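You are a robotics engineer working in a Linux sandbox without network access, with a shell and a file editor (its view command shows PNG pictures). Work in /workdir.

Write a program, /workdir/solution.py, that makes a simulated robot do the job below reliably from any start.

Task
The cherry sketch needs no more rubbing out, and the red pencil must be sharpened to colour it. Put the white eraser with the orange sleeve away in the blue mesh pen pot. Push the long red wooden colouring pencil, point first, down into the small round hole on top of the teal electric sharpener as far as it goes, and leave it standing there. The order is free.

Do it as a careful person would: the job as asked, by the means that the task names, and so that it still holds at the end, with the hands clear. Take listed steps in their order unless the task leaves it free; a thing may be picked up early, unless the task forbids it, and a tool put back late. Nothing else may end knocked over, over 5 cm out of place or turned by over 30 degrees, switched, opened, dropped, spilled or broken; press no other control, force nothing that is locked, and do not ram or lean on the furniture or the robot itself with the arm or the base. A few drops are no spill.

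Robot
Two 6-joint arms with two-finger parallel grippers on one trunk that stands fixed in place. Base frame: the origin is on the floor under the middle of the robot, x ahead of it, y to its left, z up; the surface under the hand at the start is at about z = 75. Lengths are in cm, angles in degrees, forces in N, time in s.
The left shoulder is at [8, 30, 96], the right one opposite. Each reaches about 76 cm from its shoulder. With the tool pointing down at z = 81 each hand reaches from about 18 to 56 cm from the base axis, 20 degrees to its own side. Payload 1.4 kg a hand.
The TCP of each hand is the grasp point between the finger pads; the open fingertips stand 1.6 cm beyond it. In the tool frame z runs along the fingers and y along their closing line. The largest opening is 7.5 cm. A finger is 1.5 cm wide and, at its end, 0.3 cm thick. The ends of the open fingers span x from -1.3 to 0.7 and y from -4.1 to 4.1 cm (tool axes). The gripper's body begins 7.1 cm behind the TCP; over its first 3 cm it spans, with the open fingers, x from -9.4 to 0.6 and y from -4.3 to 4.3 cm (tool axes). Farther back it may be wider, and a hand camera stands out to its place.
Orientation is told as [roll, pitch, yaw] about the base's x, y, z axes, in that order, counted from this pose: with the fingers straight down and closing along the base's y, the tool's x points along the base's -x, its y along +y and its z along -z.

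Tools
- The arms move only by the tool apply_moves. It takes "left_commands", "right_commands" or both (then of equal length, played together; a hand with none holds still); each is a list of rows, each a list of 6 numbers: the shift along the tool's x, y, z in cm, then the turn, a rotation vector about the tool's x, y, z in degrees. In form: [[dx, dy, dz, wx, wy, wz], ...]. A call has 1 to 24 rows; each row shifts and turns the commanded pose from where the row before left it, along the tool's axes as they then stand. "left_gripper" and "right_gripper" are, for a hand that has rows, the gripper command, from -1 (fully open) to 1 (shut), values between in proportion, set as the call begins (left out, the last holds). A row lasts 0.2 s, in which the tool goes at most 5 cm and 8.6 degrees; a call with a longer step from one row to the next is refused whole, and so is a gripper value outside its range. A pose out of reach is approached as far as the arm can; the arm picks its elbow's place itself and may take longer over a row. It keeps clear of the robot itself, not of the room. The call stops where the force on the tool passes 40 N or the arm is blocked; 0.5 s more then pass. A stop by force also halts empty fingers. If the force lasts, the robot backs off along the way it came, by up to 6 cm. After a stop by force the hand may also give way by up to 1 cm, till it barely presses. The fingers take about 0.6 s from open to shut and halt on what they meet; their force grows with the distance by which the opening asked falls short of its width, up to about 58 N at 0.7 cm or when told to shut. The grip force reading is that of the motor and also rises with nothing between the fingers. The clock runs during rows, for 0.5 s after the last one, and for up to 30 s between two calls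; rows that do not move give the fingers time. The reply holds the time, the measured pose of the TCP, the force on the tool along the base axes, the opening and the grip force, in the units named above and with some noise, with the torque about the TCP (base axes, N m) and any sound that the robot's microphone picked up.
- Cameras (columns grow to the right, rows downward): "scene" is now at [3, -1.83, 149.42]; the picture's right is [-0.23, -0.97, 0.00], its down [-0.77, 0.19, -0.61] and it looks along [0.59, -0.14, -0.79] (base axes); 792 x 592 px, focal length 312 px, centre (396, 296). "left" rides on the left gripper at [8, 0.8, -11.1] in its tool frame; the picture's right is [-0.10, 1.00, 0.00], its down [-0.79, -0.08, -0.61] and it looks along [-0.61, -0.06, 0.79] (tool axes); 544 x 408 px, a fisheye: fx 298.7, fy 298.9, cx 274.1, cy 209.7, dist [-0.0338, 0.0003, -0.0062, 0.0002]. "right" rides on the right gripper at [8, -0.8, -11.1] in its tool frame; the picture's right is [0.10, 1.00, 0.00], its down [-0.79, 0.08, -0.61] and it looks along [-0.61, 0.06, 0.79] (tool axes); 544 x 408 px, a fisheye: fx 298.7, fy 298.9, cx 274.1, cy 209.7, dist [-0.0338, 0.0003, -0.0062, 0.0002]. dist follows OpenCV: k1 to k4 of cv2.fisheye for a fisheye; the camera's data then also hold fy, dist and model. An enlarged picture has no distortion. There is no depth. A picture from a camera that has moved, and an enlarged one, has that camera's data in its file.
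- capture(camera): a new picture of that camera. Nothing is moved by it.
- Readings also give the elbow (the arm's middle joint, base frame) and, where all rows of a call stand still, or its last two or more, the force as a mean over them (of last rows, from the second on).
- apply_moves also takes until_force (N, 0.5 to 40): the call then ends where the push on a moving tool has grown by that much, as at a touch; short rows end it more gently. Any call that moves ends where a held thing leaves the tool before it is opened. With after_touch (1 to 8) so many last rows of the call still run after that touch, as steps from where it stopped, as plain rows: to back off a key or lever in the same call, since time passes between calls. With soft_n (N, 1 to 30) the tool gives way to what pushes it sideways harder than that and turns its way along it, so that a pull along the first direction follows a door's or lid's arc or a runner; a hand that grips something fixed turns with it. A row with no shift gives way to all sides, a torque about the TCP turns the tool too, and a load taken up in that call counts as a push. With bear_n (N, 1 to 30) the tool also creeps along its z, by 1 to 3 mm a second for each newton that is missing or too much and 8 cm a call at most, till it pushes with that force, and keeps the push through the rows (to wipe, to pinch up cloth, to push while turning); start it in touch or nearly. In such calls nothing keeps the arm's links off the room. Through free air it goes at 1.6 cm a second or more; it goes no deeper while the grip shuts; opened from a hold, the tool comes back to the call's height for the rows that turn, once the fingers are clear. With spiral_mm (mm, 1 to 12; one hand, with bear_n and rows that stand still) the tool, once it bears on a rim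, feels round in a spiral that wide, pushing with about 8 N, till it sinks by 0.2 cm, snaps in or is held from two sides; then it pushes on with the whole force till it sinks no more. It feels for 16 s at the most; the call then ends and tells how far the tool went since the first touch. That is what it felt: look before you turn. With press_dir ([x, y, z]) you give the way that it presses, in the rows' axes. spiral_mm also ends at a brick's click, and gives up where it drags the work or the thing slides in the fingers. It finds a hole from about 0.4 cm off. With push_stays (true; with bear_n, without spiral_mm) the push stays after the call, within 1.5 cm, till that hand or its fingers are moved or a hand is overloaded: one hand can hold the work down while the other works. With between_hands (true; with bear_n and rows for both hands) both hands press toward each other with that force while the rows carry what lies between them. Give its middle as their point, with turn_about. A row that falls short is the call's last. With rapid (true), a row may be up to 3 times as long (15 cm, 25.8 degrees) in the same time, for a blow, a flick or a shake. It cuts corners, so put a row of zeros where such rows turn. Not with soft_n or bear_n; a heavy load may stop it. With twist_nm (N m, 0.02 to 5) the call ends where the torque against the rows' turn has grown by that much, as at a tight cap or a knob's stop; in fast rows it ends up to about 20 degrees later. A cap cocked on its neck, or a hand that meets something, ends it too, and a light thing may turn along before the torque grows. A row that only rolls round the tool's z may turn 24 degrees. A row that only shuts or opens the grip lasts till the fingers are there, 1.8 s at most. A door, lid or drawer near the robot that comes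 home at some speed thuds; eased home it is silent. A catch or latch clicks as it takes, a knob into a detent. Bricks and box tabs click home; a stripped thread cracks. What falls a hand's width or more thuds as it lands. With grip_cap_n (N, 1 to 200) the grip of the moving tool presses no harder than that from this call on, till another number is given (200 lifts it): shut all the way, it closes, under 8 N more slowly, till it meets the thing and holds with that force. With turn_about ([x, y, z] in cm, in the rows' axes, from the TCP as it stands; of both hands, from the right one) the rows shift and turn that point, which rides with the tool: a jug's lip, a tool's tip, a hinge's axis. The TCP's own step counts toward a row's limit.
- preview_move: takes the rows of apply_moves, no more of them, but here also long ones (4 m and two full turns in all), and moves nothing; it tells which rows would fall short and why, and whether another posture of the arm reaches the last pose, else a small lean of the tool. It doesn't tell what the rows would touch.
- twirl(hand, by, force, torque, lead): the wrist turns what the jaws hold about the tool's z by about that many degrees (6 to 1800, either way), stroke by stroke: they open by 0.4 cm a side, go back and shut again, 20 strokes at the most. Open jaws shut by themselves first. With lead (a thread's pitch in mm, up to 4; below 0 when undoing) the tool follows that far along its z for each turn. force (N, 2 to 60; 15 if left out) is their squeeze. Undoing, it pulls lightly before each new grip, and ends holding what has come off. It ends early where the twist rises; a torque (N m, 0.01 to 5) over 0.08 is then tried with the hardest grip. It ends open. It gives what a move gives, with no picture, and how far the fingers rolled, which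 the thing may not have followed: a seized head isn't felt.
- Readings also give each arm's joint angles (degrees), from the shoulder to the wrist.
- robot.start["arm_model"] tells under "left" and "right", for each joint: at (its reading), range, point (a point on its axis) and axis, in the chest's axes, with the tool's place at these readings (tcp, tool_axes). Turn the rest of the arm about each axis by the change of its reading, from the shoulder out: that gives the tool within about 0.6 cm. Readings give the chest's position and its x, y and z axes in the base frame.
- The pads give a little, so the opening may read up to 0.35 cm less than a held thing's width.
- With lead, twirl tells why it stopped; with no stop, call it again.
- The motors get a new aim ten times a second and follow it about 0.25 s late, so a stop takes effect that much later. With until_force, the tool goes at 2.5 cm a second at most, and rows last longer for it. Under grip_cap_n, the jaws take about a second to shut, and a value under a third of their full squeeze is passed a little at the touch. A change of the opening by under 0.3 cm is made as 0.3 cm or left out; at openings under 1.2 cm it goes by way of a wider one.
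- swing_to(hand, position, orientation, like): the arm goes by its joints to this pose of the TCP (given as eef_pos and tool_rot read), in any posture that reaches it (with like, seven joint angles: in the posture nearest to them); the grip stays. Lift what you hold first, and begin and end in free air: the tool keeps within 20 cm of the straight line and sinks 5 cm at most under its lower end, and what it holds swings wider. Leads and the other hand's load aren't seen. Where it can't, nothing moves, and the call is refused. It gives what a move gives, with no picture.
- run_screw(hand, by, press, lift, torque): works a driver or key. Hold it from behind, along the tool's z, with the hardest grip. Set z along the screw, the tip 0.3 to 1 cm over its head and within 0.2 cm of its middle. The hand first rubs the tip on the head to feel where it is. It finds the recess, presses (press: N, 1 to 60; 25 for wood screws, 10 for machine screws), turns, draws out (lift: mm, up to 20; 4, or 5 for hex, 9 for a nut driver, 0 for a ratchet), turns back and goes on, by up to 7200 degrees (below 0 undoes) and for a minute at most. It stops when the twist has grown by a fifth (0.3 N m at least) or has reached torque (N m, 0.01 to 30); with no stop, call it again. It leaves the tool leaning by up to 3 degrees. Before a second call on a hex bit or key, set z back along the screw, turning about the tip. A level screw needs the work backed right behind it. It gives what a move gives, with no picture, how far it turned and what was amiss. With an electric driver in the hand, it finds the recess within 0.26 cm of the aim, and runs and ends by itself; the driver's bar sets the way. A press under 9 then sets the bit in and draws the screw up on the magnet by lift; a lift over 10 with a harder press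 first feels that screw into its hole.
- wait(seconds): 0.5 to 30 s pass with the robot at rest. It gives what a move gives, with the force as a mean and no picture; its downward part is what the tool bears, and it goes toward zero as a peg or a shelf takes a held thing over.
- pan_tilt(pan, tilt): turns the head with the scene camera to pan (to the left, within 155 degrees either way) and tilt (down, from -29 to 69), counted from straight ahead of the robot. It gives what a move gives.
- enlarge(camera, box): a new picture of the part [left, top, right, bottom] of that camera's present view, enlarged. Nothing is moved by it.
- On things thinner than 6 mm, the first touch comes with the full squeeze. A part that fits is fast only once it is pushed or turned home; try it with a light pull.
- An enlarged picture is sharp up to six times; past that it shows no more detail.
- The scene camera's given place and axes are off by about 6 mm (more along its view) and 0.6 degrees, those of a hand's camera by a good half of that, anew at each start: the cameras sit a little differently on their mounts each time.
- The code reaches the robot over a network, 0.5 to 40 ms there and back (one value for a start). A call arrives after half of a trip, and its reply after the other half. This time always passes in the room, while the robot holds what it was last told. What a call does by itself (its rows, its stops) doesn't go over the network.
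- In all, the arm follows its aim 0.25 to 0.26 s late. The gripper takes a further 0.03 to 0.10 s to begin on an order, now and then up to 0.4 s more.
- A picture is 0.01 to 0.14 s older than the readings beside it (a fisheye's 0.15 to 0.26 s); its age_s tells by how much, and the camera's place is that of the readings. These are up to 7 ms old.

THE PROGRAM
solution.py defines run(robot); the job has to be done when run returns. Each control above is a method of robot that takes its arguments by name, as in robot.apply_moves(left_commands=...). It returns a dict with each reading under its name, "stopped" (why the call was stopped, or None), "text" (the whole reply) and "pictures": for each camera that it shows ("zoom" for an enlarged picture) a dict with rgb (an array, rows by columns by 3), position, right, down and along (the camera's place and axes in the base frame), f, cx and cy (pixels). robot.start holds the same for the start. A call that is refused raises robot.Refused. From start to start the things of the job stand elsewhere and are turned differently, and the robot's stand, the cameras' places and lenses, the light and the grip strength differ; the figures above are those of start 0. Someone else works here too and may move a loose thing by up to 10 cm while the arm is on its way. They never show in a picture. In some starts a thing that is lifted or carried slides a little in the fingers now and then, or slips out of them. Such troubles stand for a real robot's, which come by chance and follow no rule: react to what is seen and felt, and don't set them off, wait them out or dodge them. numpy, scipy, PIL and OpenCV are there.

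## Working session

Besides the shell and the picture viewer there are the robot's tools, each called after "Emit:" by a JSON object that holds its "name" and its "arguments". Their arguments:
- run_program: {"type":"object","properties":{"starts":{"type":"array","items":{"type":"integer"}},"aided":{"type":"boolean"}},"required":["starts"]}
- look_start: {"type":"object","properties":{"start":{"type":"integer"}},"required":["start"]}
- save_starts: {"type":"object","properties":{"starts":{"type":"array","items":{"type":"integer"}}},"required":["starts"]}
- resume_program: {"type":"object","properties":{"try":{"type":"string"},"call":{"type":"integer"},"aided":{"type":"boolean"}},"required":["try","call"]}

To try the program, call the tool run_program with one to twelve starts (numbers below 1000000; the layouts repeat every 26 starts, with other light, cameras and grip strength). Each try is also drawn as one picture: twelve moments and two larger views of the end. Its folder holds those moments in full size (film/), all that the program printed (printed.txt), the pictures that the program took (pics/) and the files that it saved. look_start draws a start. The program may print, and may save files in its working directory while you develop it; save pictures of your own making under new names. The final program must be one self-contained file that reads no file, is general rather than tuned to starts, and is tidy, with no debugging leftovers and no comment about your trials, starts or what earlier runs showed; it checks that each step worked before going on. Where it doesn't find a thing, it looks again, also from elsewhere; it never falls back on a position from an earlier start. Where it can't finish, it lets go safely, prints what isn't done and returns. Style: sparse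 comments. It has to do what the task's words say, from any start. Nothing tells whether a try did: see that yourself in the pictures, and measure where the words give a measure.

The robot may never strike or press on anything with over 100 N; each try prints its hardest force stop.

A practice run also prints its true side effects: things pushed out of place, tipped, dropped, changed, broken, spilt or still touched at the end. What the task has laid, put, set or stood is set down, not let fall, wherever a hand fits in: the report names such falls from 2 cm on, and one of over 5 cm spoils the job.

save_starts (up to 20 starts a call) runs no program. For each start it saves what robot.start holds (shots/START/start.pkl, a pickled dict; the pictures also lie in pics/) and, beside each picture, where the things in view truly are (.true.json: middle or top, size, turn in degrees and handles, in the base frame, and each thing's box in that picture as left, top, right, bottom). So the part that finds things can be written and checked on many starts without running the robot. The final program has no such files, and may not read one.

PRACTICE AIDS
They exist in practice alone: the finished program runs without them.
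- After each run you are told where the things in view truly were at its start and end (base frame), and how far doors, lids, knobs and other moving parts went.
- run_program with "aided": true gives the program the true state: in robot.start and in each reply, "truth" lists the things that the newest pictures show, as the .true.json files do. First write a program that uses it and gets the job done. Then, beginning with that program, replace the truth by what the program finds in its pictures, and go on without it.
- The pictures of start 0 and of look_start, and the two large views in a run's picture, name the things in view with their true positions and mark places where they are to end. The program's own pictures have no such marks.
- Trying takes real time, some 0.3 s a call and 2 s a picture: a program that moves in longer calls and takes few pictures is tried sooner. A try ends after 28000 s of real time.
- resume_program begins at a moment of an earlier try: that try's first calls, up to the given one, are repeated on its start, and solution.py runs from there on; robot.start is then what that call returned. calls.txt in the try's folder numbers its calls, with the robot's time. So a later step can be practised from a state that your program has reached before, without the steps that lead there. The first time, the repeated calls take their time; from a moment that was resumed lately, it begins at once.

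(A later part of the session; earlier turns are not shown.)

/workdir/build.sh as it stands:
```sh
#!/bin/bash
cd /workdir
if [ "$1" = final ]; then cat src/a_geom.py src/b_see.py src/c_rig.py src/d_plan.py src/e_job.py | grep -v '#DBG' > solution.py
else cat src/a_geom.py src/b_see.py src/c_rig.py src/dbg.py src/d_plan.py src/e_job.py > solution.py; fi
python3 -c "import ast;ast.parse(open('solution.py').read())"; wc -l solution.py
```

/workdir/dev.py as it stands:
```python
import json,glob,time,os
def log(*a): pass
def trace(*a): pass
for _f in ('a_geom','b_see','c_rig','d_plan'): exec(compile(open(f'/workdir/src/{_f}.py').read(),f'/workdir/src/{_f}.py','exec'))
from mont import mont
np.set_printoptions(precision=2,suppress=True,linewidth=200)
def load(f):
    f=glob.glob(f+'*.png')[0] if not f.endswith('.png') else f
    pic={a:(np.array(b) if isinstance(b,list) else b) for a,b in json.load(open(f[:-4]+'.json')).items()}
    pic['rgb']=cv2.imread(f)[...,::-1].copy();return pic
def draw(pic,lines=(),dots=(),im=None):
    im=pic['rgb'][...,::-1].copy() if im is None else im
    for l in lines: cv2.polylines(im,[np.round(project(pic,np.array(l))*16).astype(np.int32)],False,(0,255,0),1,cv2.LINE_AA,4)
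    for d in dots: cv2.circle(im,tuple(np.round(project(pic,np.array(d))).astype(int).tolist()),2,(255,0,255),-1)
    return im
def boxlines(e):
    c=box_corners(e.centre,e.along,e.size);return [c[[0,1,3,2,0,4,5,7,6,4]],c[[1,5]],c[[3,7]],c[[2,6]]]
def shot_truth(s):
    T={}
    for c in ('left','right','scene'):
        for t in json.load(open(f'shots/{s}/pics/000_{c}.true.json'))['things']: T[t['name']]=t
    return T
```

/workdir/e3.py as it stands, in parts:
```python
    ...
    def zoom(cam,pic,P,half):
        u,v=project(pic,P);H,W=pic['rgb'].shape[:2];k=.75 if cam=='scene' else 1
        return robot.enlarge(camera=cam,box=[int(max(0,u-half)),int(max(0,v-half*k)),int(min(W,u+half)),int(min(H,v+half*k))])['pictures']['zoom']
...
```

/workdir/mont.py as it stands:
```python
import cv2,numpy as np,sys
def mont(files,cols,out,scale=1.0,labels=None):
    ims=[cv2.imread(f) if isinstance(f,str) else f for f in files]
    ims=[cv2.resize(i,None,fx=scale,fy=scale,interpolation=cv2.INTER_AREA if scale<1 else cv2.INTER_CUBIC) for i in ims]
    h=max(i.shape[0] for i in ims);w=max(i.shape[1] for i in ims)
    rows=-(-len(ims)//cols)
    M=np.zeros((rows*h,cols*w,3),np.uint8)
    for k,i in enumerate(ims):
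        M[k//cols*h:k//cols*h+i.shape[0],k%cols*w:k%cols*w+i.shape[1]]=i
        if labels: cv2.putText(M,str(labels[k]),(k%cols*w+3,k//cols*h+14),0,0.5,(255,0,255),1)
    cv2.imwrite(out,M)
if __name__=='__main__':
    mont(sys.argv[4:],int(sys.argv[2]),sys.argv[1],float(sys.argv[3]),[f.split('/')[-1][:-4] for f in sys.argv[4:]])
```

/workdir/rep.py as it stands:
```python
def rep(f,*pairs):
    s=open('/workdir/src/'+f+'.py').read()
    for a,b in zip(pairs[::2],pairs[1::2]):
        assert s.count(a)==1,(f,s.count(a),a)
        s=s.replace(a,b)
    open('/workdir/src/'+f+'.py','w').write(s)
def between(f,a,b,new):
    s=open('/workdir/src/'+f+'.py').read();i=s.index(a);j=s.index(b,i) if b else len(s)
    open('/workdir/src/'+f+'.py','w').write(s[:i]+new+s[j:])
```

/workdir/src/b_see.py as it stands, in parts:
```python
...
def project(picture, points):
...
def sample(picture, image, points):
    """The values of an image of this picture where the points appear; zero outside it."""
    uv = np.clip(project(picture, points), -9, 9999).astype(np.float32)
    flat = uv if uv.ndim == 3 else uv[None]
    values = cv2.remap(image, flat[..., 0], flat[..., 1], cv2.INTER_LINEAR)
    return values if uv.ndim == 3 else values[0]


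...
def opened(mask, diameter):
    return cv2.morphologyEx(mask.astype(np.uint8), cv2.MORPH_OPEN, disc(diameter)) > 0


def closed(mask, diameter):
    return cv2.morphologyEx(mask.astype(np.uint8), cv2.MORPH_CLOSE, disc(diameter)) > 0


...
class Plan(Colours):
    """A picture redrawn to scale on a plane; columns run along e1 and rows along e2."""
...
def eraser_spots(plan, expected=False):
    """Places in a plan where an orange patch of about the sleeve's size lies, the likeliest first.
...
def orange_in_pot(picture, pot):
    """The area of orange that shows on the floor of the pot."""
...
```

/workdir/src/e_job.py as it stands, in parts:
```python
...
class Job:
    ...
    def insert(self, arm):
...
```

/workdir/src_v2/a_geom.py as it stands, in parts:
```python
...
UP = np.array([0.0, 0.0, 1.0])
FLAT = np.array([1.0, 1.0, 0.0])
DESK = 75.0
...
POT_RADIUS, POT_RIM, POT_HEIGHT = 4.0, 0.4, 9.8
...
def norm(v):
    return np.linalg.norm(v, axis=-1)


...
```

View /workdir/v/t56.png

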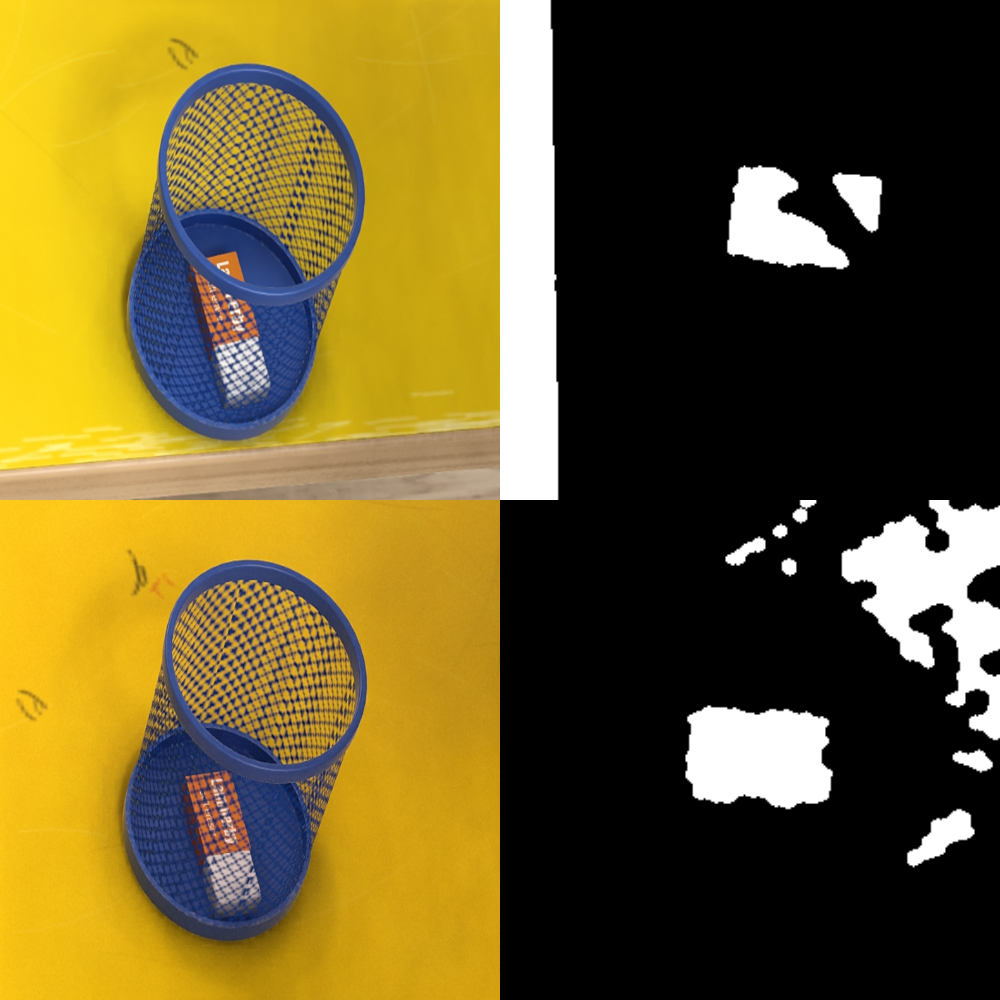

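```bash
cd /workdir && cat src/b_see.py; grep -n '^[A-Z_, ]* = ' src/a_geom.py
```

```text
# ---------------------------------------------------------------- seeing

Shaft = namedtuple("Shaft", "ends width seen wood")
PAINTED_LENGTH = PENCIL_LENGTH - PENCIL_CONE
FINGER_OUTLINE = np.array([[-2.88, 0, -1.72], [-0.7, 0, 1.28], [0.7, 0, 1.28],
                           [0.7, 0.23, 1.28], [0.7, 0.55, -0.72], [0.7, 1.25, -2.72]])


def camera_axes(picture):
    return np.array([picture["right"], picture["down"], picture["along"]])


def reposed(picture, position, spin=np.eye(3)):
    """The picture with its camera turned and put elsewhere."""
    return dict(picture, position=position, **{k: spin @ picture[k] for k in ("right", "down", "along")})


def project(picture, points):
    d = (points - picture["position"]) @ camera_axes(picture).T
    if picture.get("model") == "fisheye":
        off = np.maximum(np.hypot(d[..., 0], d[..., 1]), 1e-9)
        t = np.arctan2(off, d[..., 2])
        scale = t * np.polyval([*picture["dist"][::-1], 1], t * t) / off
    else:
        scale = 1 / np.maximum(d[..., 2], 1e-3)
    focal = np.array([picture["f"], picture.get("fy", picture["f"])])
    return d[..., :2] * scale[..., None] * focal + [picture["cx"] - 0.5, picture["cy"] - 0.5]


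def sample(picture, image, points):
    """The values of an image of this picture where the points appear; zero outside it."""
    uv = np.clip(project(picture, points), -9, 9999).astype(np.float32)
    flat = uv if uv.ndim == 3 else uv[None]
    values = cv2.remap(image, flat[..., 0], flat[..., 1], cv2.INTER_LINEAR)
    return values if uv.ndim == 3 else values[0]


def disc(diameter):
    size = 2 * int(diameter / 2) + 1
    return cv2.getStructuringElement(cv2.MORPH_ELLIPSE, (size, size))


def opened(mask, diameter):
    return cv2.morphologyEx(mask.astype(np.uint8), cv2.MORPH_OPEN, disc(diameter)) > 0


def closed(mask, diameter):
    return cv2.morphologyEx(mask.astype(np.uint8), cv2.MORPH_CLOSE, disc(diameter)) > 0


def pixels_per_cm(picture, point):
    return picture["f"] / norm(point - picture["position"])


def ring(centre, radius, count=72):
    return centre + radius * heading(np.arange(count) * 360.0 / count)


class Colours:
    """Masks of the colours that matter in an RGB image."""

    def __init__(self, rgb):
        smooth = cv2.GaussianBlur(rgb.astype(np.float32) / 255, (0, 0), 0.8)
        hue, sat, val = cv2.split(cv2.cvtColor(smooth, cv2.COLOR_RGB2HSV))
        hue[hue > 300] -= 360

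        def tint(low, high, least_sat, least_val):
            return (hue > low) & (hue < high) & (sat > least_sat) & (val > least_val)

        self.red = tint(-14, 16, 0.42, 0.13)
        self.pink = tint(-14, 14, 0.15, 0.55)
        self.orange = tint(11, 37, 0.5, 0.22) | tint(11, 35, 0.25, 0.6) | tint(11, 30, 0.22, 0.48)
        self.wood = tint(12, 44, 0.2, 0.25) & (sat < 0.68)
        self.yellow = tint(38, 66, 0.68, 0.2) | tint(50, 66, 0.3, 0.95)
        self.teal = tint(140, 207, 0.26, 0.1)
        self.blue = tint(208, 250, 0.36, 0.12)
        self.white = (sat < 0.3) & (val > 0.42)
        self.dark = val < 0.22
        desk = tint(40, 66, 0.3, 0.3)
        faded = 0.58 * (np.median(sat[desk]) if desk.any() else 0.8)
        self.pale = ((sat < faded) | (sat < 0.52) & (val < 0.45)) & (val > 0.25) & ~self.teal
        self.burnt = (smooth[..., 0] > 0.97) & (smooth[..., 1] > 0.7)
        self.brightness = val


class Plan(Colours):
    """A picture redrawn to scale on a plane; columns run along e1 and rows along e2."""

    def __init__(self, picture, centre, half, cell, e1=X, e2=Y):
        self.picture, self.centre, self.cell, self.e1, self.e2 = picture, centre, cell, e1, e2
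        self.u, self.v = (np.arange(-int(h / cell), int(h / cell) + 1) * cell for h in half)
        self.points = self.place(*np.meshgrid(self.u, self.v))
        super().__init__(sample(picture, picture["rgb"], self.points))

    def place(self, u, v):
        return self.centre + np.multiply.outer(u, self.e1) + np.multiply.outer(v, self.e2)

    def pattern(self, rule, reach):
        """A filter kernel that holds rule(distance from its middle), scaled to sum to one."""
        steps = np.arange(-int(reach / self.cell), int(reach / self.cell) + 1) * self.cell
        kernel = rule(np.hypot(*np.meshgrid(steps, steps))).astype(np.float32)
        return kernel / kernel.sum()

    def share(self, mask, inner, outer):
        """For each cell, the share of the mask between two distances from it."""
        kernel = self.pattern(lambda r: (r >= inner) & (r <= outer), outer)
        return cv2.filter2D(mask.astype(np.float32), -1, kernel, borderType=cv2.BORDER_CONSTANT)

    def on_desk(self, point):
        """Whether a point of a level plan lies well within the outline of the yellow desk top."""
        top = self.points[opened(self.yellow, 1.5 / self.cell)][:, :2].astype(np.float32)
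        return len(top) > 2 and cv2.pointPolygonTest(cv2.convexHull(top), point[:2].tolist(), True) > 1

    def peaks(self, score, least, apart, most=4):
        score, found = score.copy(), []
        while len(found) < most and score.max() > least:
            found.append(self.points[np.unravel_index(score.argmax(), score.shape)])
            score[norm(self.points - found[-1]) < apart] = -1
        return found


def climb(score, start, steps, rounds=5):
    """Pattern search for the highest score, halving the steps each round."""
    best, steps = np.array(start, float), np.array(steps, float)
    top = score(best)
    for _ in range(rounds):
        for _ in range(12):
            tries = [best + sign * step for step in np.diag(steps) for sign in (1, -1)]
            scores = [score(t) for t in tries]
            if max(scores) <= top:
                break
            best, top = tries[int(np.argmax(scores))], max(scores)
        steps /= 2
    return best, top


def camera_error(mount, opening):
    """How far a hand's camera sits from its given place, judged by the outlines of the fingertips."""
    corners = FINGER_OUTLINE + Y * opening / 2
    edge = np.vstack([np.linspace(a, b, 12) for a, b in zip(corners, corners[1:])])
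    outward = 0.07 * np.repeat([-Y, -Y, X, Y, Y], 12, 0)
    outer, inner = (np.vstack([points, points * [1, -1, 1]]) for points in (edge + outward, edge - outward))
    light = np.log(cv2.GaussianBlur(mount["rgb"].max(-1).astype(np.float32), (0, 0), 0.8) + 20)
    moves = axes(X, FINGERTIP - mount["position"]).T

    def contrast(k):
        return np.minimum(sample(mount, light, outer - k @ moves) - sample(mount, light, inner - k @ moves), 0.6).mean()

    steps = np.linspace(-0.9, 0.9, 13)
    k, best = climb(contrast, max(zip(*grid(steps, steps, (-0.7, 0, 0.7))), key=contrast), (0.1, 0.1, 0.3))
    return k @ moves if best > 0.25 else np.zeros(3)


def red_paint(plan):
    """The red in a plan, with the streaks that glare turns pink or white."""
    red = closed(plan.red | plan.pink & ~opened(plan.white, 0.9 / plan.cell), 0.25 / plan.cell)
    return red | closed(red, 0.55 / plan.cell) & plan.white


def trace_shaft(picture, centre, along, across):
    """Follows a thin red band from near centre and returns its ends, or None."""
    for _ in range(3):
        strip = Plan(picture, centre, (19, 1.4), 0.05, along, across)
        red = red_paint(strip)
        core = red[np.abs(strip.v) < 0.26].mean(0) > 0.5
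        columns = np.nonzero(core)[0]
        if len(columns) < 30:
            return None
        runs = np.split(columns, np.nonzero(np.diff(columns) > 1)[0] + 1)
        runs = [run for run in runs if len(run) > 9]
        chains = [np.concatenate(runs[i:j + 1]) for i in range(len(runs)) for j in range(i, len(runs))
                  if (runs[j][-1] - runs[i][0]) * strip.cell < PAINTED_LENGTH + 2.5 or i == j]
        if not chains:
            return None
        labels = np.cumsum(np.diff(red, axis=0, prepend=False), axis=0) * red
        band = (labels == labels[np.abs(strip.v) < 0.26].max(0)) & red
        widths = band.sum(0) * strip.cell
        thin = (widths > 0.37) & (widths < 1.1)
        columns = max(chains, key=lambda c: thin[c].sum() - 0.15 * (c[-1] - c[0]))
        good = columns[thin[columns]]
        if len(good) < 30:
            return None
        middles = (band[:, good] * strip.v[:, None]).sum(0) / band[:, good].sum(0)
        line = least_squares(lambda k: k[0] + k[1] * strip.u[good] - middles, [0.0, 0.0],
                             loss="cauchy", f_scale=0.04).x
        ends = strip.place(strip.u[columns[[0, -1]]], line[0] + line[1] * strip.u[columns[[0, -1]]])
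        normal = np.cross(along, across)
        centre, along = ends.mean(0), unit(ends[1] - ends[0])
        across = np.cross(normal, along)
    wood = []
    for end, outward in ((ends[0], -along), (ends[1], along)):
        beyond = Plan(picture, end + 0.65 * outward, (0.4, 0.15), 0.05, outward, across)
        wood.append(beyond.wood.mean() - 0.5 * (beyond.yellow | beyond.white).mean())
    order = np.argsort(wood)[::-1]
    straight = np.abs(line[0] + line[1] * strip.u[good] - middles) < 0.12
    return Shaft(ends[order], np.median(widths[good]), straight.sum() * strip.cell, np.array(wood)[order])


def find_shafts(plan, directions=np.arange(180.0)):
    """Thin red bands in a plan, the longest first. The end that shows more bare wood comes first."""
    red = red_paint(plan)
    rows, columns = np.nonzero(red & ~opened(red, 1.15 / plan.cell))
    uv = np.stack([plan.u[columns], plan.v[rows]], -1)[::max(1, len(rows) // 6000)]
    normals = heading(directions + 90)[:, :2]
    profile = np.r_[[-0.5] * 5, [0.0] * 2, [1.0] * 7, [0.0] * 2, [-0.5] * 5]
    shafts = []
    for _ in range(5):
        if len(uv) < 20:
            break
        offsets = uv @ normals.T
        bins = np.round((offsets - offsets.min()) / 0.1).astype(int) + 10
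        votes = np.array([np.convolve(np.bincount(b, minlength=bins.max() + 11), profile, "same") for b in bins.T])
        k, peak = np.unravel_index(votes.argmax(), votes.shape)
        near = np.abs(bins[:, k] - peak)
        if not (near <= 3).any():
            break
        middle = np.median(uv[near <= 3] @ [normals[k, 1], -normals[k, 0]])
        across = normals[k, 0] * plan.e1 + normals[k, 1] * plan.e2
        along = normals[k, 1] * plan.e1 - normals[k, 0] * plan.e2
        centre = plan.centre + across * (offsets.min() + (peak - 10) * 0.1) + along * middle
        shaft = trace_shaft(plan.picture, centre, along, across)
        if shaft:
            shafts.append(shaft)
        uv = uv[near > 6]
    return sorted(shafts, key=lambda s: -s.seen)


def pencil_of(shaft):
    forward = unit(shaft.ends[0] - shaft.ends[1])
    return Bar(shaft.ends[0] + (PENCIL_CONE - PENCIL_LENGTH / 2) * forward, forward, PENCIL_SIZE)


def box_corners(centre, along, size):
    signs = np.array(grid(*[(-0.5, 0.5)] * 3)).T
    return centre + (signs * size) @ np.array([along, np.cross(UP, along), UP])


def outline(picture, corners, origin, shape):
    """The share of each pixel of a crop that a convex solid covers."""
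    uv = project(picture, corners) - origin
    hull = cv2.convexHull(np.round((uv - 0.7 * unit(uv - uv.mean(0) + 1e-6)) * 16).astype(np.int32))
    return cv2.fillConvexPoly(np.zeros(shape, np.uint8), hull, 255, cv2.LINE_AA, 4) / np.float32(255)


def eraser_spots(plan, expected=False):
    """Places in a plan where an orange patch of about the sleeve's size lies, the likeliest first.

    Where the eraser is expected in the plan's middle, white patches count as well.
    """
    orange = closed(plan.orange, 0.7 / plan.cell) & (plan.orange | ~plan.red)
    spots = []
    for mask in (orange, orange | plan.pale)[:1 + expected]:
        count, labels = cv2.connectedComponents(opened(mask, 0.6 / plan.cell).astype(np.uint8))
        areas = np.bincount(labels.ravel()) * plan.cell ** 2
        kept = sorted((k for k in range(1, count) if 2 < areas[k] < 60), key=lambda k: abs(np.log(areas[k] / 10)))
        found = [plan.points[labels == k].mean(0) for k in kept]
        spots += sorted(found, key=lambda spot: expected and norm(spot - plan.centre))
    return spots


def fit_eraser(picture, spot, sizes, height_doubt):
    """Fits the eraser's shape to the patch at spot. Returns it with the quality of the match.

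    The sleeve's top may mirror a lamp and look white, or be so bright that it looks yellow.
    """
    density = pixels_per_cm(picture, spot)
    shrink = min(1.0, 20 / density)
    rgb = cv2.resize(picture["rgb"], None, fx=shrink, fy=shrink, interpolation=cv2.INTER_AREA)
    picture = dict(picture, **{k: picture[k] * shrink for k in ("f", "fy", "cx", "cy") if k in picture})
    density *= shrink
    reach = int(5.5 * density)
    origin = project(picture, spot).round() - reach
    shape = (2 * reach + 1,) * 2
    colours = Colours(cv2.warpAffine(rgb, np.float32([[1, 0, -origin[0]], [0, 1, -origin[1]]]), shape))
    lettered = closed(colours.orange, 0.5 * density) & (colours.orange | ~colours.red)
    patches = cv2.connectedComponents(opened(lettered, 0.25 * density).astype(np.uint8))[1]
    middle = slice(reach - int(1.2 * density), reach + int(1.2 * density))
    orange = (np.isin(patches, patches[middle, middle]) & (patches > 0)).astype(np.float32)
    known = 1 - cv2.dilate(opened(colours.dark, 0.3 * density).astype(np.float32), disc(3))
    pale = colours.pale * (1 - orange) * known
    other = known * (1 - orange) - pale
    orange *= known
    mirror, burnt = pale * (colours.brightness > 0.6), other * colours.burnt
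    moves = axes(UP, spot - picture["position"]).T

    def place(k, size):
        return spot + UP * (size[2] - ERASER_SIZE[2]) / 2 + k[:3] @ moves, heading(k[3])

    def match(k, size):
        sleeve, along = place(k, size)
        corners = box_corners(sleeve, along, (SLEEVE_LENGTH, *size[1:]))
        bare = box_corners(sleeve + along * size[0] / 2, along, (size[0] - SLEEVE_LENGTH, *size[1:]))
        wider = box_corners(sleeve + along * (size[0] - SLEEVE_LENGTH) / 2, along, np.add(size, 0.6))
        pitch = turn(moves[1], k[4])
        cover, top, end, halo = (outline(picture, sleeve + (solid - sleeve) @ pitch, origin, shape)
                                 for solid in (corners, corners[1::2], bare, wider))
        halo -= np.maximum(cover, end)
        if (picture["position"] - sleeve) @ along > SLEEVE_LENGTH / 2:
            cover *= 1 - end
        else:
            end *= 1 - cover
        hit, glare = np.vdot(cover, orange), np.vdot(top, mirror)
        right = hit + 0.5 * (glare + np.vdot(end, pale))
        wrong = orange.sum() - hit + np.vdot(cover + 0.5 * end, other) - 0.9 * np.vdot(top * cover, burnt)
        wrong += 0.5 * (np.vdot(cover + halo, pale) - glare)
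        unlikely = ((sleeve[2] - DESK - size[2] / 2) ** 2 + (k[4] / 12) ** 2) / height_doubt ** 2
        return right / (right + wrong + 1) - 0.02 * unlikely

    slant = norm(spot - picture["position"]) / (picture["position"] - spot)[2]
    starts = [(np.array([0, 0, -rise * slant, yaw, 0]), size)
              for rise in (0, min(height_doubt, 1.2)) for size in sizes for yaw in np.arange(0, 360, 20.0)]
    starts = sorted(starts, key=lambda start: -match(*start))[:30]
    fits = [(*climb(lambda k: match(k, size), k, (0.4, 0.4, 0.8, 8, 4), 1), size) for k, size in starts]
    fits = [(*climb(lambda k: match(k, size), k, (0.2, 0.2, 0.6, 4, 4), 4), size)
            for k, _, size in sorted(fits, key=lambda f: -f[1])[:4]]
    k, quality, size = max(fits, key=lambda f: f[1] + 0.03 * (f[2] == ERASER_SIZE))
    sleeve, along = place(k, size)
    return Bar(sleeve + along * (size[0] - SLEEVE_LENGTH) / 2, along, size), quality


def eraser_slip(picture, eraser):
    """How far the held eraser has slid between the pads, judged by the outline of its end that faces the camera."""
    forward = eraser.along * np.sign((picture["position"] - eraser.centre) @ eraser.along)
    frame = np.array([forward, np.cross(eraser.down, forward), eraser.down])
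    steps = np.linspace(-0.8, 0.8, 10)
    edge = np.vstack([X + Z + np.outer(steps, Y), X + Y + np.outer(steps, Z), X - Y + np.outer(steps, Z)])
    edge = eraser.centre + (edge * (np.array(eraser.size) / 2 - 0.1)) @ frame
    outward = 0.1 * np.repeat([Z, Y, -Y], len(steps), 0) @ frame
    slide, sink = grid(np.arange(-2.0, 2.05, 0.1), np.arange(-1.0, 1.05, 0.07))
    slips = np.outer(slide, forward) + np.outer(sink, eraser.down)
    colours = Colours(picture["rgb"])
    layers = np.dstack([np.log(cv2.GaussianBlur(picture["rgb"].astype(np.float32), (0, 0), 1.5) + 20),
                        colours.orange | colours.pale]).astype(np.float32)
    inner, outer = (sample(picture, layers, slips[:, None] + edge + sign * outward) for sign in (-1, 1))
    contrast = np.minimum(norm((inner - outer)[..., :3]) / 0.5, 1)
    score = (inner[..., 3] * (contrast - 0.25 * outer[..., 3])).mean(-1) - 0.03 * slide ** 2 - 0.15 * (sink - 0.3) ** 2
    return slips[score.argmax()] * (score.max() > max(0.55, score[norm(slips) < 0.6].max() + 0.1))


def cord_in(plan):
    """The points of a plan of the desk that belong to long, thin, black things."""
    black = (plan.brightness < 0.5 * np.median(plan.brightness[plan.yellow])) & ~(plan.red | plan.teal | plan.blue)
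    thin = closed(black & ~opened(black, 1.4 / plan.cell), 0.6 / plan.cell)
    count, labels = cv2.connectedComponents(thin.astype(np.uint8))
    no_shadow = plan.share(plan.red | plan.orange, 0, 1.0) < 0.02
    long = np.bincount(labels[no_shadow], minlength=count) * plan.cell ** 2 > 2
    return plan.points[thin & long[labels]] * FLAT + UP * (DESK + 0.3)


def orange_in_pot(picture, pot):
    """The area of orange that shows on the floor of the pot."""
    floor = Plan(picture, pot * FLAT + UP * (DESK + 1.5), (5.5, 5.5), 0.04)
    orange = opened(closed(floor.orange, 0.4 / floor.cell), 0.3 / floor.cell)
    if not orange.any() or norm(np.median(floor.points[orange], 0) - floor.centre) > POT_RADIUS - 0.4:
        return 0.0
    return orange.sum() * floor.cell ** 2


def find_pot(picture, centre, half, height_doubt=0.2):
    """The middle of the pot's rim near centre, or None."""
    level = centre * FLAT + UP * (DESK + POT_HEIGHT - 0.3)
    density, rim = pixels_per_cm(picture, level), POT_RADIUS - 0.15
    rgb = cv2.GaussianBlur(picture["rgb"].astype(np.float32), (0, 0), 0.6)
    blueness = np.clip((rgb[..., 2] - rgb[..., :2].max(-1)) / (rgb[..., 2] + 20), -0.06, 0.2)
    solid = opened(blueness > 0.15, 1.6 * density).astype(np.float32)
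    bands = np.maximum(cv2.morphologyEx(blueness, cv2.MORPH_TOPHAT, disc(1.6 * density)) / 0.26, 0.6 * solid)
    bands = cv2.GaussianBlur(cv2.dilate(bands, disc(0.15 * density)), (0, 0), max(0.12 * density, 0.6))
    spots = []
    for rise in np.array([0, 1.8, 3.6, -1.8] if height_doubt > 0.5 else [0]) * height_doubt:
        plan = Plan(picture, level + rise * UP, half, 0.12)
        flat = sample(picture, bands, plan.points)
        rough = plan.share(flat, rim - 0.3, rim + 0.3)
        rough -= 0.4 * (plan.share(flat, rim + 0.9, rim + 1.3) + plan.share(flat, rim - 1.6, rim - 1.1))
        spots += plan.peaks(rough, 0.08, 1.5, most=2 if rise else 6)
    best, best_score = None, 0.7
    for spot in spots:
        moves = axes(UP, spot - picture["position"]).T

        def share(image, k, radius, depth=0.0):
            tilt = Rotation.from_rotvec([k[3], k[4], 0], degrees=True).as_matrix()
            return sample(picture, image, spot + k[:3] @ moves + ring(-depth * UP, radius, 120) @ tilt.T).mean()

        def unlikely(k):
            return 0.015 * ((spot + k[:3] @ moves - level)[2] ** 2 + (k[3] ** 2 + k[4] ** 2) / 64) / height_doubt ** 2

        k, _ = climb(lambda k: share(bands, k, rim) + 0.3 * share(solid, k, 3.6, POT_HEIGHT - 0.7) - unlikely(k),
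                     np.zeros(5), (0.3, 0.3, 0.5, 4, 4))
        on_rim = share(bands, k, rim) - share(bands, k, rim + 1.1) - unlikely(k)
        score = on_rim + 0.5 * share(solid, k, 3.0, POT_HEIGHT - 0.7)
        if on_rim > 0.25 and score > best_score:
            best, best_score = spot + k[:3] @ moves + 0.3 * UP, score
    return best


def find_mouth(picture, centre, half):
    """The middle of the funnel, a round island in the teal, on the level of the sharpener's top; or None."""
    plan = Plan(picture, centre * FLAT + UP * (DESK + SHARPENER_HEIGHT), half, 0.1)
    score = plan.share(plan.teal, 1.2, 1.6) - plan.share(plan.teal, 0, 0.8) - plan.share(plan.yellow, 0, 0.8)
    for spot in plan.peaks(score, 0.45, 2.0):
        for _ in range(2):
            edge = funnel_edge(picture, spot)
            if len(edge) < 24:
                break
            fit = least_squares(lambda k: norm(edge[:, :2] - k[:2]) - k[2], [*spot[:2], FUNNEL_RADIUS],
                                loss="cauchy", f_scale=0.05)
            spot = np.r_[fit.x[:2], spot[2]]
        else:
            round_edge = (np.abs(fit.fun) < 0.15).sum() > max(22, 0.7 * len(edge))
            around = Colours(sample(picture, picture["rgb"], np.array([ring(spot, r) for r in (1.5, 1.7, 1.9)])))
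            if round_edge and abs(fit.x[2] / FUNNEL_RADIUS - 1) < 0.25 and around.teal.mean() > 0.6:
                return spot
    return None


def funnel_edge(picture, spot):
    """Points at which the teal begins, going outward from spot."""
    radii = np.arange(0.4, 1.7, 0.02)
    spokes = heading(np.arange(0, 360, 5.0))
    rgb = sample(picture, picture["rgb"], spot + radii[:, None, None] * spokes)
    colours = Colours(rgb)
    teal = cv2.blur(colours.teal.astype(np.float32), (1, 7))
    first = (teal > 0.5).argmax(0)
    found = (teal > 0.95).any(0) & (first > 0) & ~colours.red[radii > 0.85].any(0)
    return (spot + radii[first, None] * spokes)[found]


def centred_on_funnel(picture, mouth, tilt_doubt):
    """The picture with its camera placed so that the funnel in it lies level at mouth; or None."""
    across = unit(np.cross(UP, mouth - picture["position"]))
    for pitch in np.array([0, -0.8, 0.8, -1.6, 1.6]) * tilt_doubt:
        pitched = reposed(picture, picture["position"], turn(across, pitch))
        spot = find_mouth(pitched, mouth, (8, 8))
        if spot is not None:
            break
    else:
        return None
    picture = pitched
    rays = funnel_edge(picture, spot) - picture["position"]

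    def camera(k):
        spin = Rotation.from_rotvec([k[3], k[4], 0], degrees=True).as_matrix()
        return mouth + k[:3] + spin @ (picture["position"] - spot) * k[5], spin

    def misses(k):
        eye, spin = camera(k)
        turned = rays @ spin.T
        hits = eye + turned * (mouth[2] - eye[2]) / turned[:, 2:]
        unlikely = [k[2], *(0.04 * k[3:5] / tilt_doubt), 4 * (k[5] - 1) / tilt_doubt ** 2]
        return np.r_[norm(hits - mouth) - FUNNEL_RADIUS, unlikely]

    return reposed(picture, *camera(least_squares(misses, [0, 0, 0, 0, 0, 1.0], loss="soft_l1", f_scale=0.04).x))


def upright_shaft(picture, mouth):
    """The red shaft that rises over the mouth, its lower end first; or None."""
    across = unit(np.cross(UP, mouth - picture["position"]))
    plan = Plan(picture, mouth + 7.5 * UP, (7.5, 8), 0.06, UP, across)
    for shaft in find_shafts(plan, np.arange(-40.0, 41)):
        order = np.argsort(shaft.ends[:, 2])
        if shaft.seen > 3 and 0.45 < shaft.width < 1.2 and norm(shaft.ends[order[0]] - mouth) < 12:
            return shaft._replace(ends=shaft.ends[order], wood=shaft.wood[order])
    return None


def fit_sharpener(picture, mouth):
    """The way the sharpener faces, from its teal outline."""
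    shape = picture["rgb"].shape[:2]
    teal = closed(Colours(picture["rgb"]).teal, pixels_per_cm(picture, mouth)).astype(np.float32)
    turret = outline(picture, np.vstack([ring(mouth - UP * 0.5, 2.6), ring(mouth - UP * 3, 3.0)]), 0, shape)

    def overlap(facing):
        body = box_corners(mouth * FLAT - 1.8 * facing + UP * (DESK + 4.4), facing, (11, 8.4, 8.2))
        return (np.maximum(outline(picture, body, 0, shape), turret) * (teal - 0.5)).sum()

    return Sharpener(mouth, max(heading(np.arange(0, 360, 5.0)), key=overlap))
15:SIDE = {"left": 1, "right": -1}
16:UP = np.array([0.0, 0.0, 1.0])
17:FLAT = np.array([1.0, 1.0, 0.0])
18:DESK = 75.0
19:FINGERTIP = np.array([0.0, 0.0, 1.6])
20:CAMERA_AXIS = np.array([-0.61, 0.0, 0.79])
21:FULL_OPENING = 7.5
23:PENCIL_LENGTH, PENCIL_CONE = 17.1, 1.7
24:PENCIL_SIZE = (PENCIL_LENGTH, 0.75, 0.75)
25:ERASER_SIZE, SLEEVE_LENGTH = (5.0, 2.1, 1.2), 3.2
26:ERASER_SIZES = [ERASER_SIZE, (5.0, 1.2, 2.1)]  # lying flat and on edge
27:POT_RADIUS, POT_RIM, POT_HEIGHT = 4.0, 0.4, 9.8
28:FUNNEL_RADIUS, SHARPENER_HEIGHT, BORE_DEPTH = 1.0, 11.8, 3.8
29:STANDING_LENGTH = PENCIL_LENGTH - BORE_DEPTH
126:X, Y, Z = np.eye(3)
127:JOINT_LOW = np.array([-145.0, -88, 2, -88, -88, -118])
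128:JOINT_HIGH = np.array([145.0, 118, 175, 88, 88, 118])
129:UPPER_ARM, FOREARM, WRIST_LINK = 26.4, np.array([-6.0, 0, 24.5]), 7.4
130:WRIST_TO_TCP = np.array([4.4, 0, 16.63])
131:LINK_RADII = np.array([6.0, 4.5, 4, 4, 4.5, 4, 4])
132:FINGER_BALLS = 64
```

```bash
cd /workdir && grep -n 'self.orange' src_v2/b_see.py; cat > t57.py <<'EOF'
from dev import *
import re,pickle
def vec(s): return np.array([float(v) for v in re.findall(r'-?\d+\.?\d*',s)])
if not os.path.exists('orange_cases.pkl'):
    cases=[]
    for d in sorted(glob.glob('runs/0[123]*')):
        if not os.path.exists(d+'/log.txt'): continue
        L=[l for l in open(d+'/log.txt') if l.startswith('orange in pot [')]
        if not L: continue
        F=[f for f in sorted(glob.glob(d+'/pics/*zoom.png')) if json.load(open(f[:-4]+'.json'))['position'][2]>130]
        for l,fs in ((L[0],F),(L[-1],F[::-1])):
            pot=vec(l.split(']')[0])
            for f in fs[:12]:
                z=load(f)
                if z['f']>1200 and norm(project(z,pot-5*UP)-np.array(z['rgb'].shape[1::-1])/2)<60:
                    cases.append((f,pot,float(l.split()[-1])));break
    pickle.dump(cases,open('orange_cases.pkl','wb'))
cases=pickle.load(open('orange_cases.pkl','rb'))
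def variant(z,pot,hi):
    floor = Plan(z, pot * FLAT + UP * (DESK + 1.5), (5.5, 5.5), 0.04)
    rgb=sample(z,z['rgb'],floor.points)
    smooth = cv2.GaussianBlur(rgb.astype(np.float32) / 255, (0, 0), 0.8)
    hue, sat, val = cv2.split(cv2.cvtColor(smooth, cv2.COLOR_RGB2HSV))
    m=floor.orange&(hue<hi)
    orange = opened(closed(m, 0.4 / floor.cell), 0.3 / floor.cell)
    count,labels=cv2.connectedComponents(orange.astype(np.uint8))
    out=[(norm(floor.points[labels==k].mean(0)-floor.centre),(labels==k).sum()*floor.cell**2) for k in range(1,count)]
    return out
for hi in (40,31):
    E=[];P=[]
    for f,pot,old in cases:
        o=variant(load(f),pot,hi)
        (E if old<1 else P).append((o,f))
    print(hi,len(E),len(P))
    print(' empty: nearest blobs',sorted((round(r,1),round(a,1),f) for o,f in E for r,a in o if a>0.3)[:5])
    print(' full: areas',sorted((round(sum(a for r,a in o if r<3.6),1),f) for o,f in P)[:4])
    print(' full: radius of main',sorted((round(min((r for r,a in o if a>1.0),default=9),1),f) for o,f in P)[-4:])
EOF
timeout 550 python3 t57.py
```

```text
74:        self.orange = tint(11, 37, 0.5, 0.22) | tint(11, 35, 0.25, 0.6)
40 95 84
 empty: nearest blobs [(np.float64(4.5), np.float64(0.4), 'runs/016_start47/pics/012_zoom.png'), (np.float64(4.5), np.float64(0.6), 'runs/031_start5017/pics/009_zoom.png'), (np.float64(4.8), np.float64(0.8), 'runs/031_start5017/pics/009_zoom.png'), (np.float64(5.1), np.float64(7.9), 'runs/021_start52/pics/009_zoom.png'), (np.float64(5.1), np.float64(14.1), 'runs/010_start47/pics/012_zoom.png')]
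 full: areas [(np.float64(3.2), 'runs/033_start5035/pics/270_zoom.png'), (np.float64(3.6), 'runs/023_start2002/pics/162_zoom.png'), (np.float64(4.4), 'runs/021_start52/pics/173_zoom.png'), (np.float64(4.4), 'runs/022_start1019/pics/139_zoom.png')]
 full: radius of main [(np.float64(1.8), 'runs/033_start5036/pics/209_zoom.png'), (np.float64(1.9), 'runs/032_start5003/pics/149_zoom.png'), (np.float64(1.9), 'runs/032_start5036/pics/158_zoom.png'), (np.float64(3.0), 'runs/023_start2002/pics/162_zoom.png')]
31 95 84
 empty: nearest blobs []
 full: areas [(np.float64(3.2), 'runs/033_start5035/pics/270_zoom.png'), (np.float64(3.6), 'runs/023_start2002/pics/162_zoom.png'), (np.float64(4.4), 'runs/021_start52/pics/173_zoom.png'), (np.float64(4.4), 'runs/022_start1019/pics/139_zoom.png')]
 full: radius of main [(np.float64(1.8), 'runs/033_start5036/pics/209_zoom.png'), (np.float64(1.9), 'runs/032_start5003/pics/149_zoom.png'), (np.float64(1.9), 'runs/032_start5036/pics/158_zoom.png'), (np.float64(3.0), 'runs/023_start2002/pics/162_zoom.png')]
```

```bash
cd /workdir && cat > /tmp/ed.py <<'EOF'
import sys; sys.path.insert(0,'/workdir')
from rep import *
rep('b_see','''    def peaks(self, score, least, apart, most=4):''','''    def patches(self, mask):
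        """The middle and the area of each connected part of a mask."""
        count, labels = cv2.connectedComponents(mask.astype(np.uint8))
        return [(self.points[labels == k].mean(0), np.sum(labels == k) * self.cell ** 2) for k in range(1, count)]

    def peaks(self, score, least, apart, most=4):''',
'''        count, labels = cv2.connectedComponents(opened(mask, 0.6 / plan.cell).astype(np.uint8))
        areas = np.bincount(labels.ravel()) * plan.cell ** 2
        kept = sorted((k for k in range(1, count) if 2 < areas[k] < 60), key=lambda k: abs(np.log(areas[k] / 10)))
        found = [plan.points[labels == k].mean(0) for k in kept]
''','''        patches = sorted(plan.patches(opened(mask, 0.6 / plan.cell)), key=lambda patch: abs(np.log(patch[1] / 10)))
        found = [spot for spot, area in patches if 2 < area < 60]
''',
'''    if not orange.any() or norm(np.median(floor.points[orange], 0) - floor.centre) > POT_RADIUS - 0.4:
        return 0.0
    return orange.sum() * floor.cell ** 2
''','''    return sum(area for spot, area in floor.patches(orange) if norm(spot - floor.centre) < POT_RADIUS - 0.4)
''')
EOF
python3 /tmp/ed.py && ./build.sh && cat dev.py && cat > t58.py <<'EOF'
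from dev import *
import pickle,time
cases=pickle.load(open('orange_cases.pkl','rb'))
o=np.array([(old,orange_in_pot(load(f),pot)) for f,pot,old in cases])
print(o[o[:,0]<1].max(0),o[o[:,0]>=1].min(0),len(o))
z=load(sorted(glob.glob('runs/033_start5036/pics/*zoom.png'))[0])
t=time.time();p=Plan(z,np.array([56.0,-6,75.6]),(25,42),0.1);print(eraser_spots(p),time.time()-t)
EOF
python3 t58.py; timeout 400 python3 t53.py | tail -8
```

```text
1755 solution.py
import json,glob,time,os
def log(*a): pass
def trace(*a): pass
for _f in ('a_geom','b_see','c_rig','d_plan'): exec(compile(open(f'/workdir/src/{_f}.py').read(),f'/workdir/src/{_f}.py','exec'))
from mont import mont
np.set_printoptions(precision=2,suppress=True,linewidth=200)
def load(f):
    f=glob.glob(f+'*.png')[0] if not f.endswith('.png') else f
    pic={a:(np.array(b) if isinstance(b,list) else b) for a,b in json.load(open(f[:-4]+'.json')).items()}
    pic['rgb']=cv2.imread(f)[...,::-1].copy();return pic
def draw(pic,lines=(),dots=(),im=None):
    im=pic['rgb'][...,::-1].copy() if im is None else im
    for l in lines: cv2.polylines(im,[np.round(project(pic,np.array(l))*16).astype(np.int32)],False,(0,255,0),1,cv2.LINE_AA,4)
    for d in dots: cv2.circle(im,tuple(np.round(project(pic,np.array(d))).astype(int).tolist()),2,(255,0,255),-1)
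    return im
def boxlines(e):
    c=box_corners(e.centre,e.along,e.size);return [c[[0,1,3,2,0,4,5,7,6,4]],c[[1,5]],c[[3,7]],c[[2,6]]]
def shot_truth(s):
    T={}
    for c in ('left','right','scene'):
        for t in json.load(open(f'shots/{s}/pics/000_{c}.true.json'))['things']: T[t['name']]=t
    return T
[0. 0.] [3.72 3.21] 179
[array([ 71.04, -14.24,  75.6 ]), array([50.91, -7.75, 75.6 ]), array([ 35.62, -41.91,  75.6 ]), array([ 35.32, -11.56,  75.6 ]), array([ 32.69, -28.69,  75.6 ]), array([52.55,  3.55, 75.6 ])] 0.10138607025146484
[0.92 0.92] [0.82 0.82] [0.49 0.49] 62 26
```

```bash
cd /workdir && ./build.sh final && awk 'length>120' solution.py; python3 unused.py; grep -n 'log(\|trace(\|DBG\|truth\|open(' solution.py | grep -v 'np.log\|opened(' ; sed -n 1,40p solution.py; grep -n '#' solution.py
```

```text
1705 solution.py
[(380, '    light = np.log(cv2.GaussianBlur(mount["rgb"].max(-1).astype(np.float32), (0, 0), 0.8) + 20)'), (490, '        patches = sorted(plan.patches(opened(mask, 0.6 / plan.cell)), key=lambda patch: abs(np.log(patch[1] / 10)))'), (567, '    layers = np.dstack([np.log(cv2.GaussianBlur(picture["rgb"].astype(np.float32), (0, 0), 1.5) + 20),')]
"""Puts the eraser in the pen pot and stands the red pencil in the sharpener.

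Lengths are in cm. A pose is a pair (TCP position, matrix whose columns are the tool's axes).
"""
from collections import namedtuple
from contextlib import suppress

import cv2
import numpy as np
from scipy.optimize import least_squares
from scipy.spatial import cKDTree
from scipy.spatial.distance import cdist
from scipy.spatial.transform import Rotation

SIDE = {"left": 1, "right": -1}
UP = np.array([0.0, 0.0, 1.0])
FLAT = np.array([1.0, 1.0, 0.0])
DESK = 75.0
FINGERTIP = np.array([0.0, 0.0, 1.6])
CAMERA_AXIS = np.array([-0.61, 0.0, 0.79])
FULL_OPENING = 7.5

PENCIL_LENGTH, PENCIL_CONE = 17.1, 1.7
PENCIL_SIZE = (PENCIL_LENGTH, 0.75, 0.75)
ERASER_SIZE, SLEEVE_LENGTH = (5.0, 2.1, 1.2), 3.2
ERASER_SIZES = [ERASER_SIZE, (5.0, 1.2, 2.1)]  # lying flat and on edge
POT_RADIUS, POT_RIM, POT_HEIGHT = 4.0, 0.4, 9.8
FUNNEL_RADIUS, SHARPENER_HEIGHT, BORE_DEPTH = 1.0, 11.8, 3.8
STANDING_LENGTH = PENCIL_LENGTH - BORE_DEPTH

# A pencil or an eraser; "along" runs toward the pencil's point or the eraser's bare end.
Bar = namedtuple("Bar", "centre along size down", defaults=[-UP])
Sharpener = namedtuple("Sharpener", "mouth facing")


class Trouble(Exception):
    """A step did not work and has to be tried anew."""


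# ---------------------------------------------------------------- geometry
26:ERASER_SIZES = [ERASER_SIZE, (5.0, 1.2, 2.1)]  # lying flat and on edge
31:# A pencil or an eraser; "along" runs toward the pencil's point or the eraser's bare end.
40:# ---------------------------------------------------------------- geometry
124:# ---------------------------------------------------------------- arm model
233:# ---------------------------------------------------------------- seeing
711:# ---------------------------------------------------------------- moving
724:        self.blind_views = []  # directions of view in which a thing failed to show
785:        self.sag = 0.0  # how much lower than read the fingers are, as felt on the desk
955:# ---------------------------------------------------------------- planning
1195:# ---------------------------------------------------------------- the job
1221:    # ------------------------------------------------------------ looking
1358:                # Blurred edges make the eraser look a little smaller, and so farther away, than it is.
1416:    # ------------------------------------------------------------ picking up and putting down
1497:    # ------------------------------------------------------------ the eraser
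1544:    # ------------------------------------------------------------ the pencil
1675:    # ------------------------------------------------------------ the whole
```

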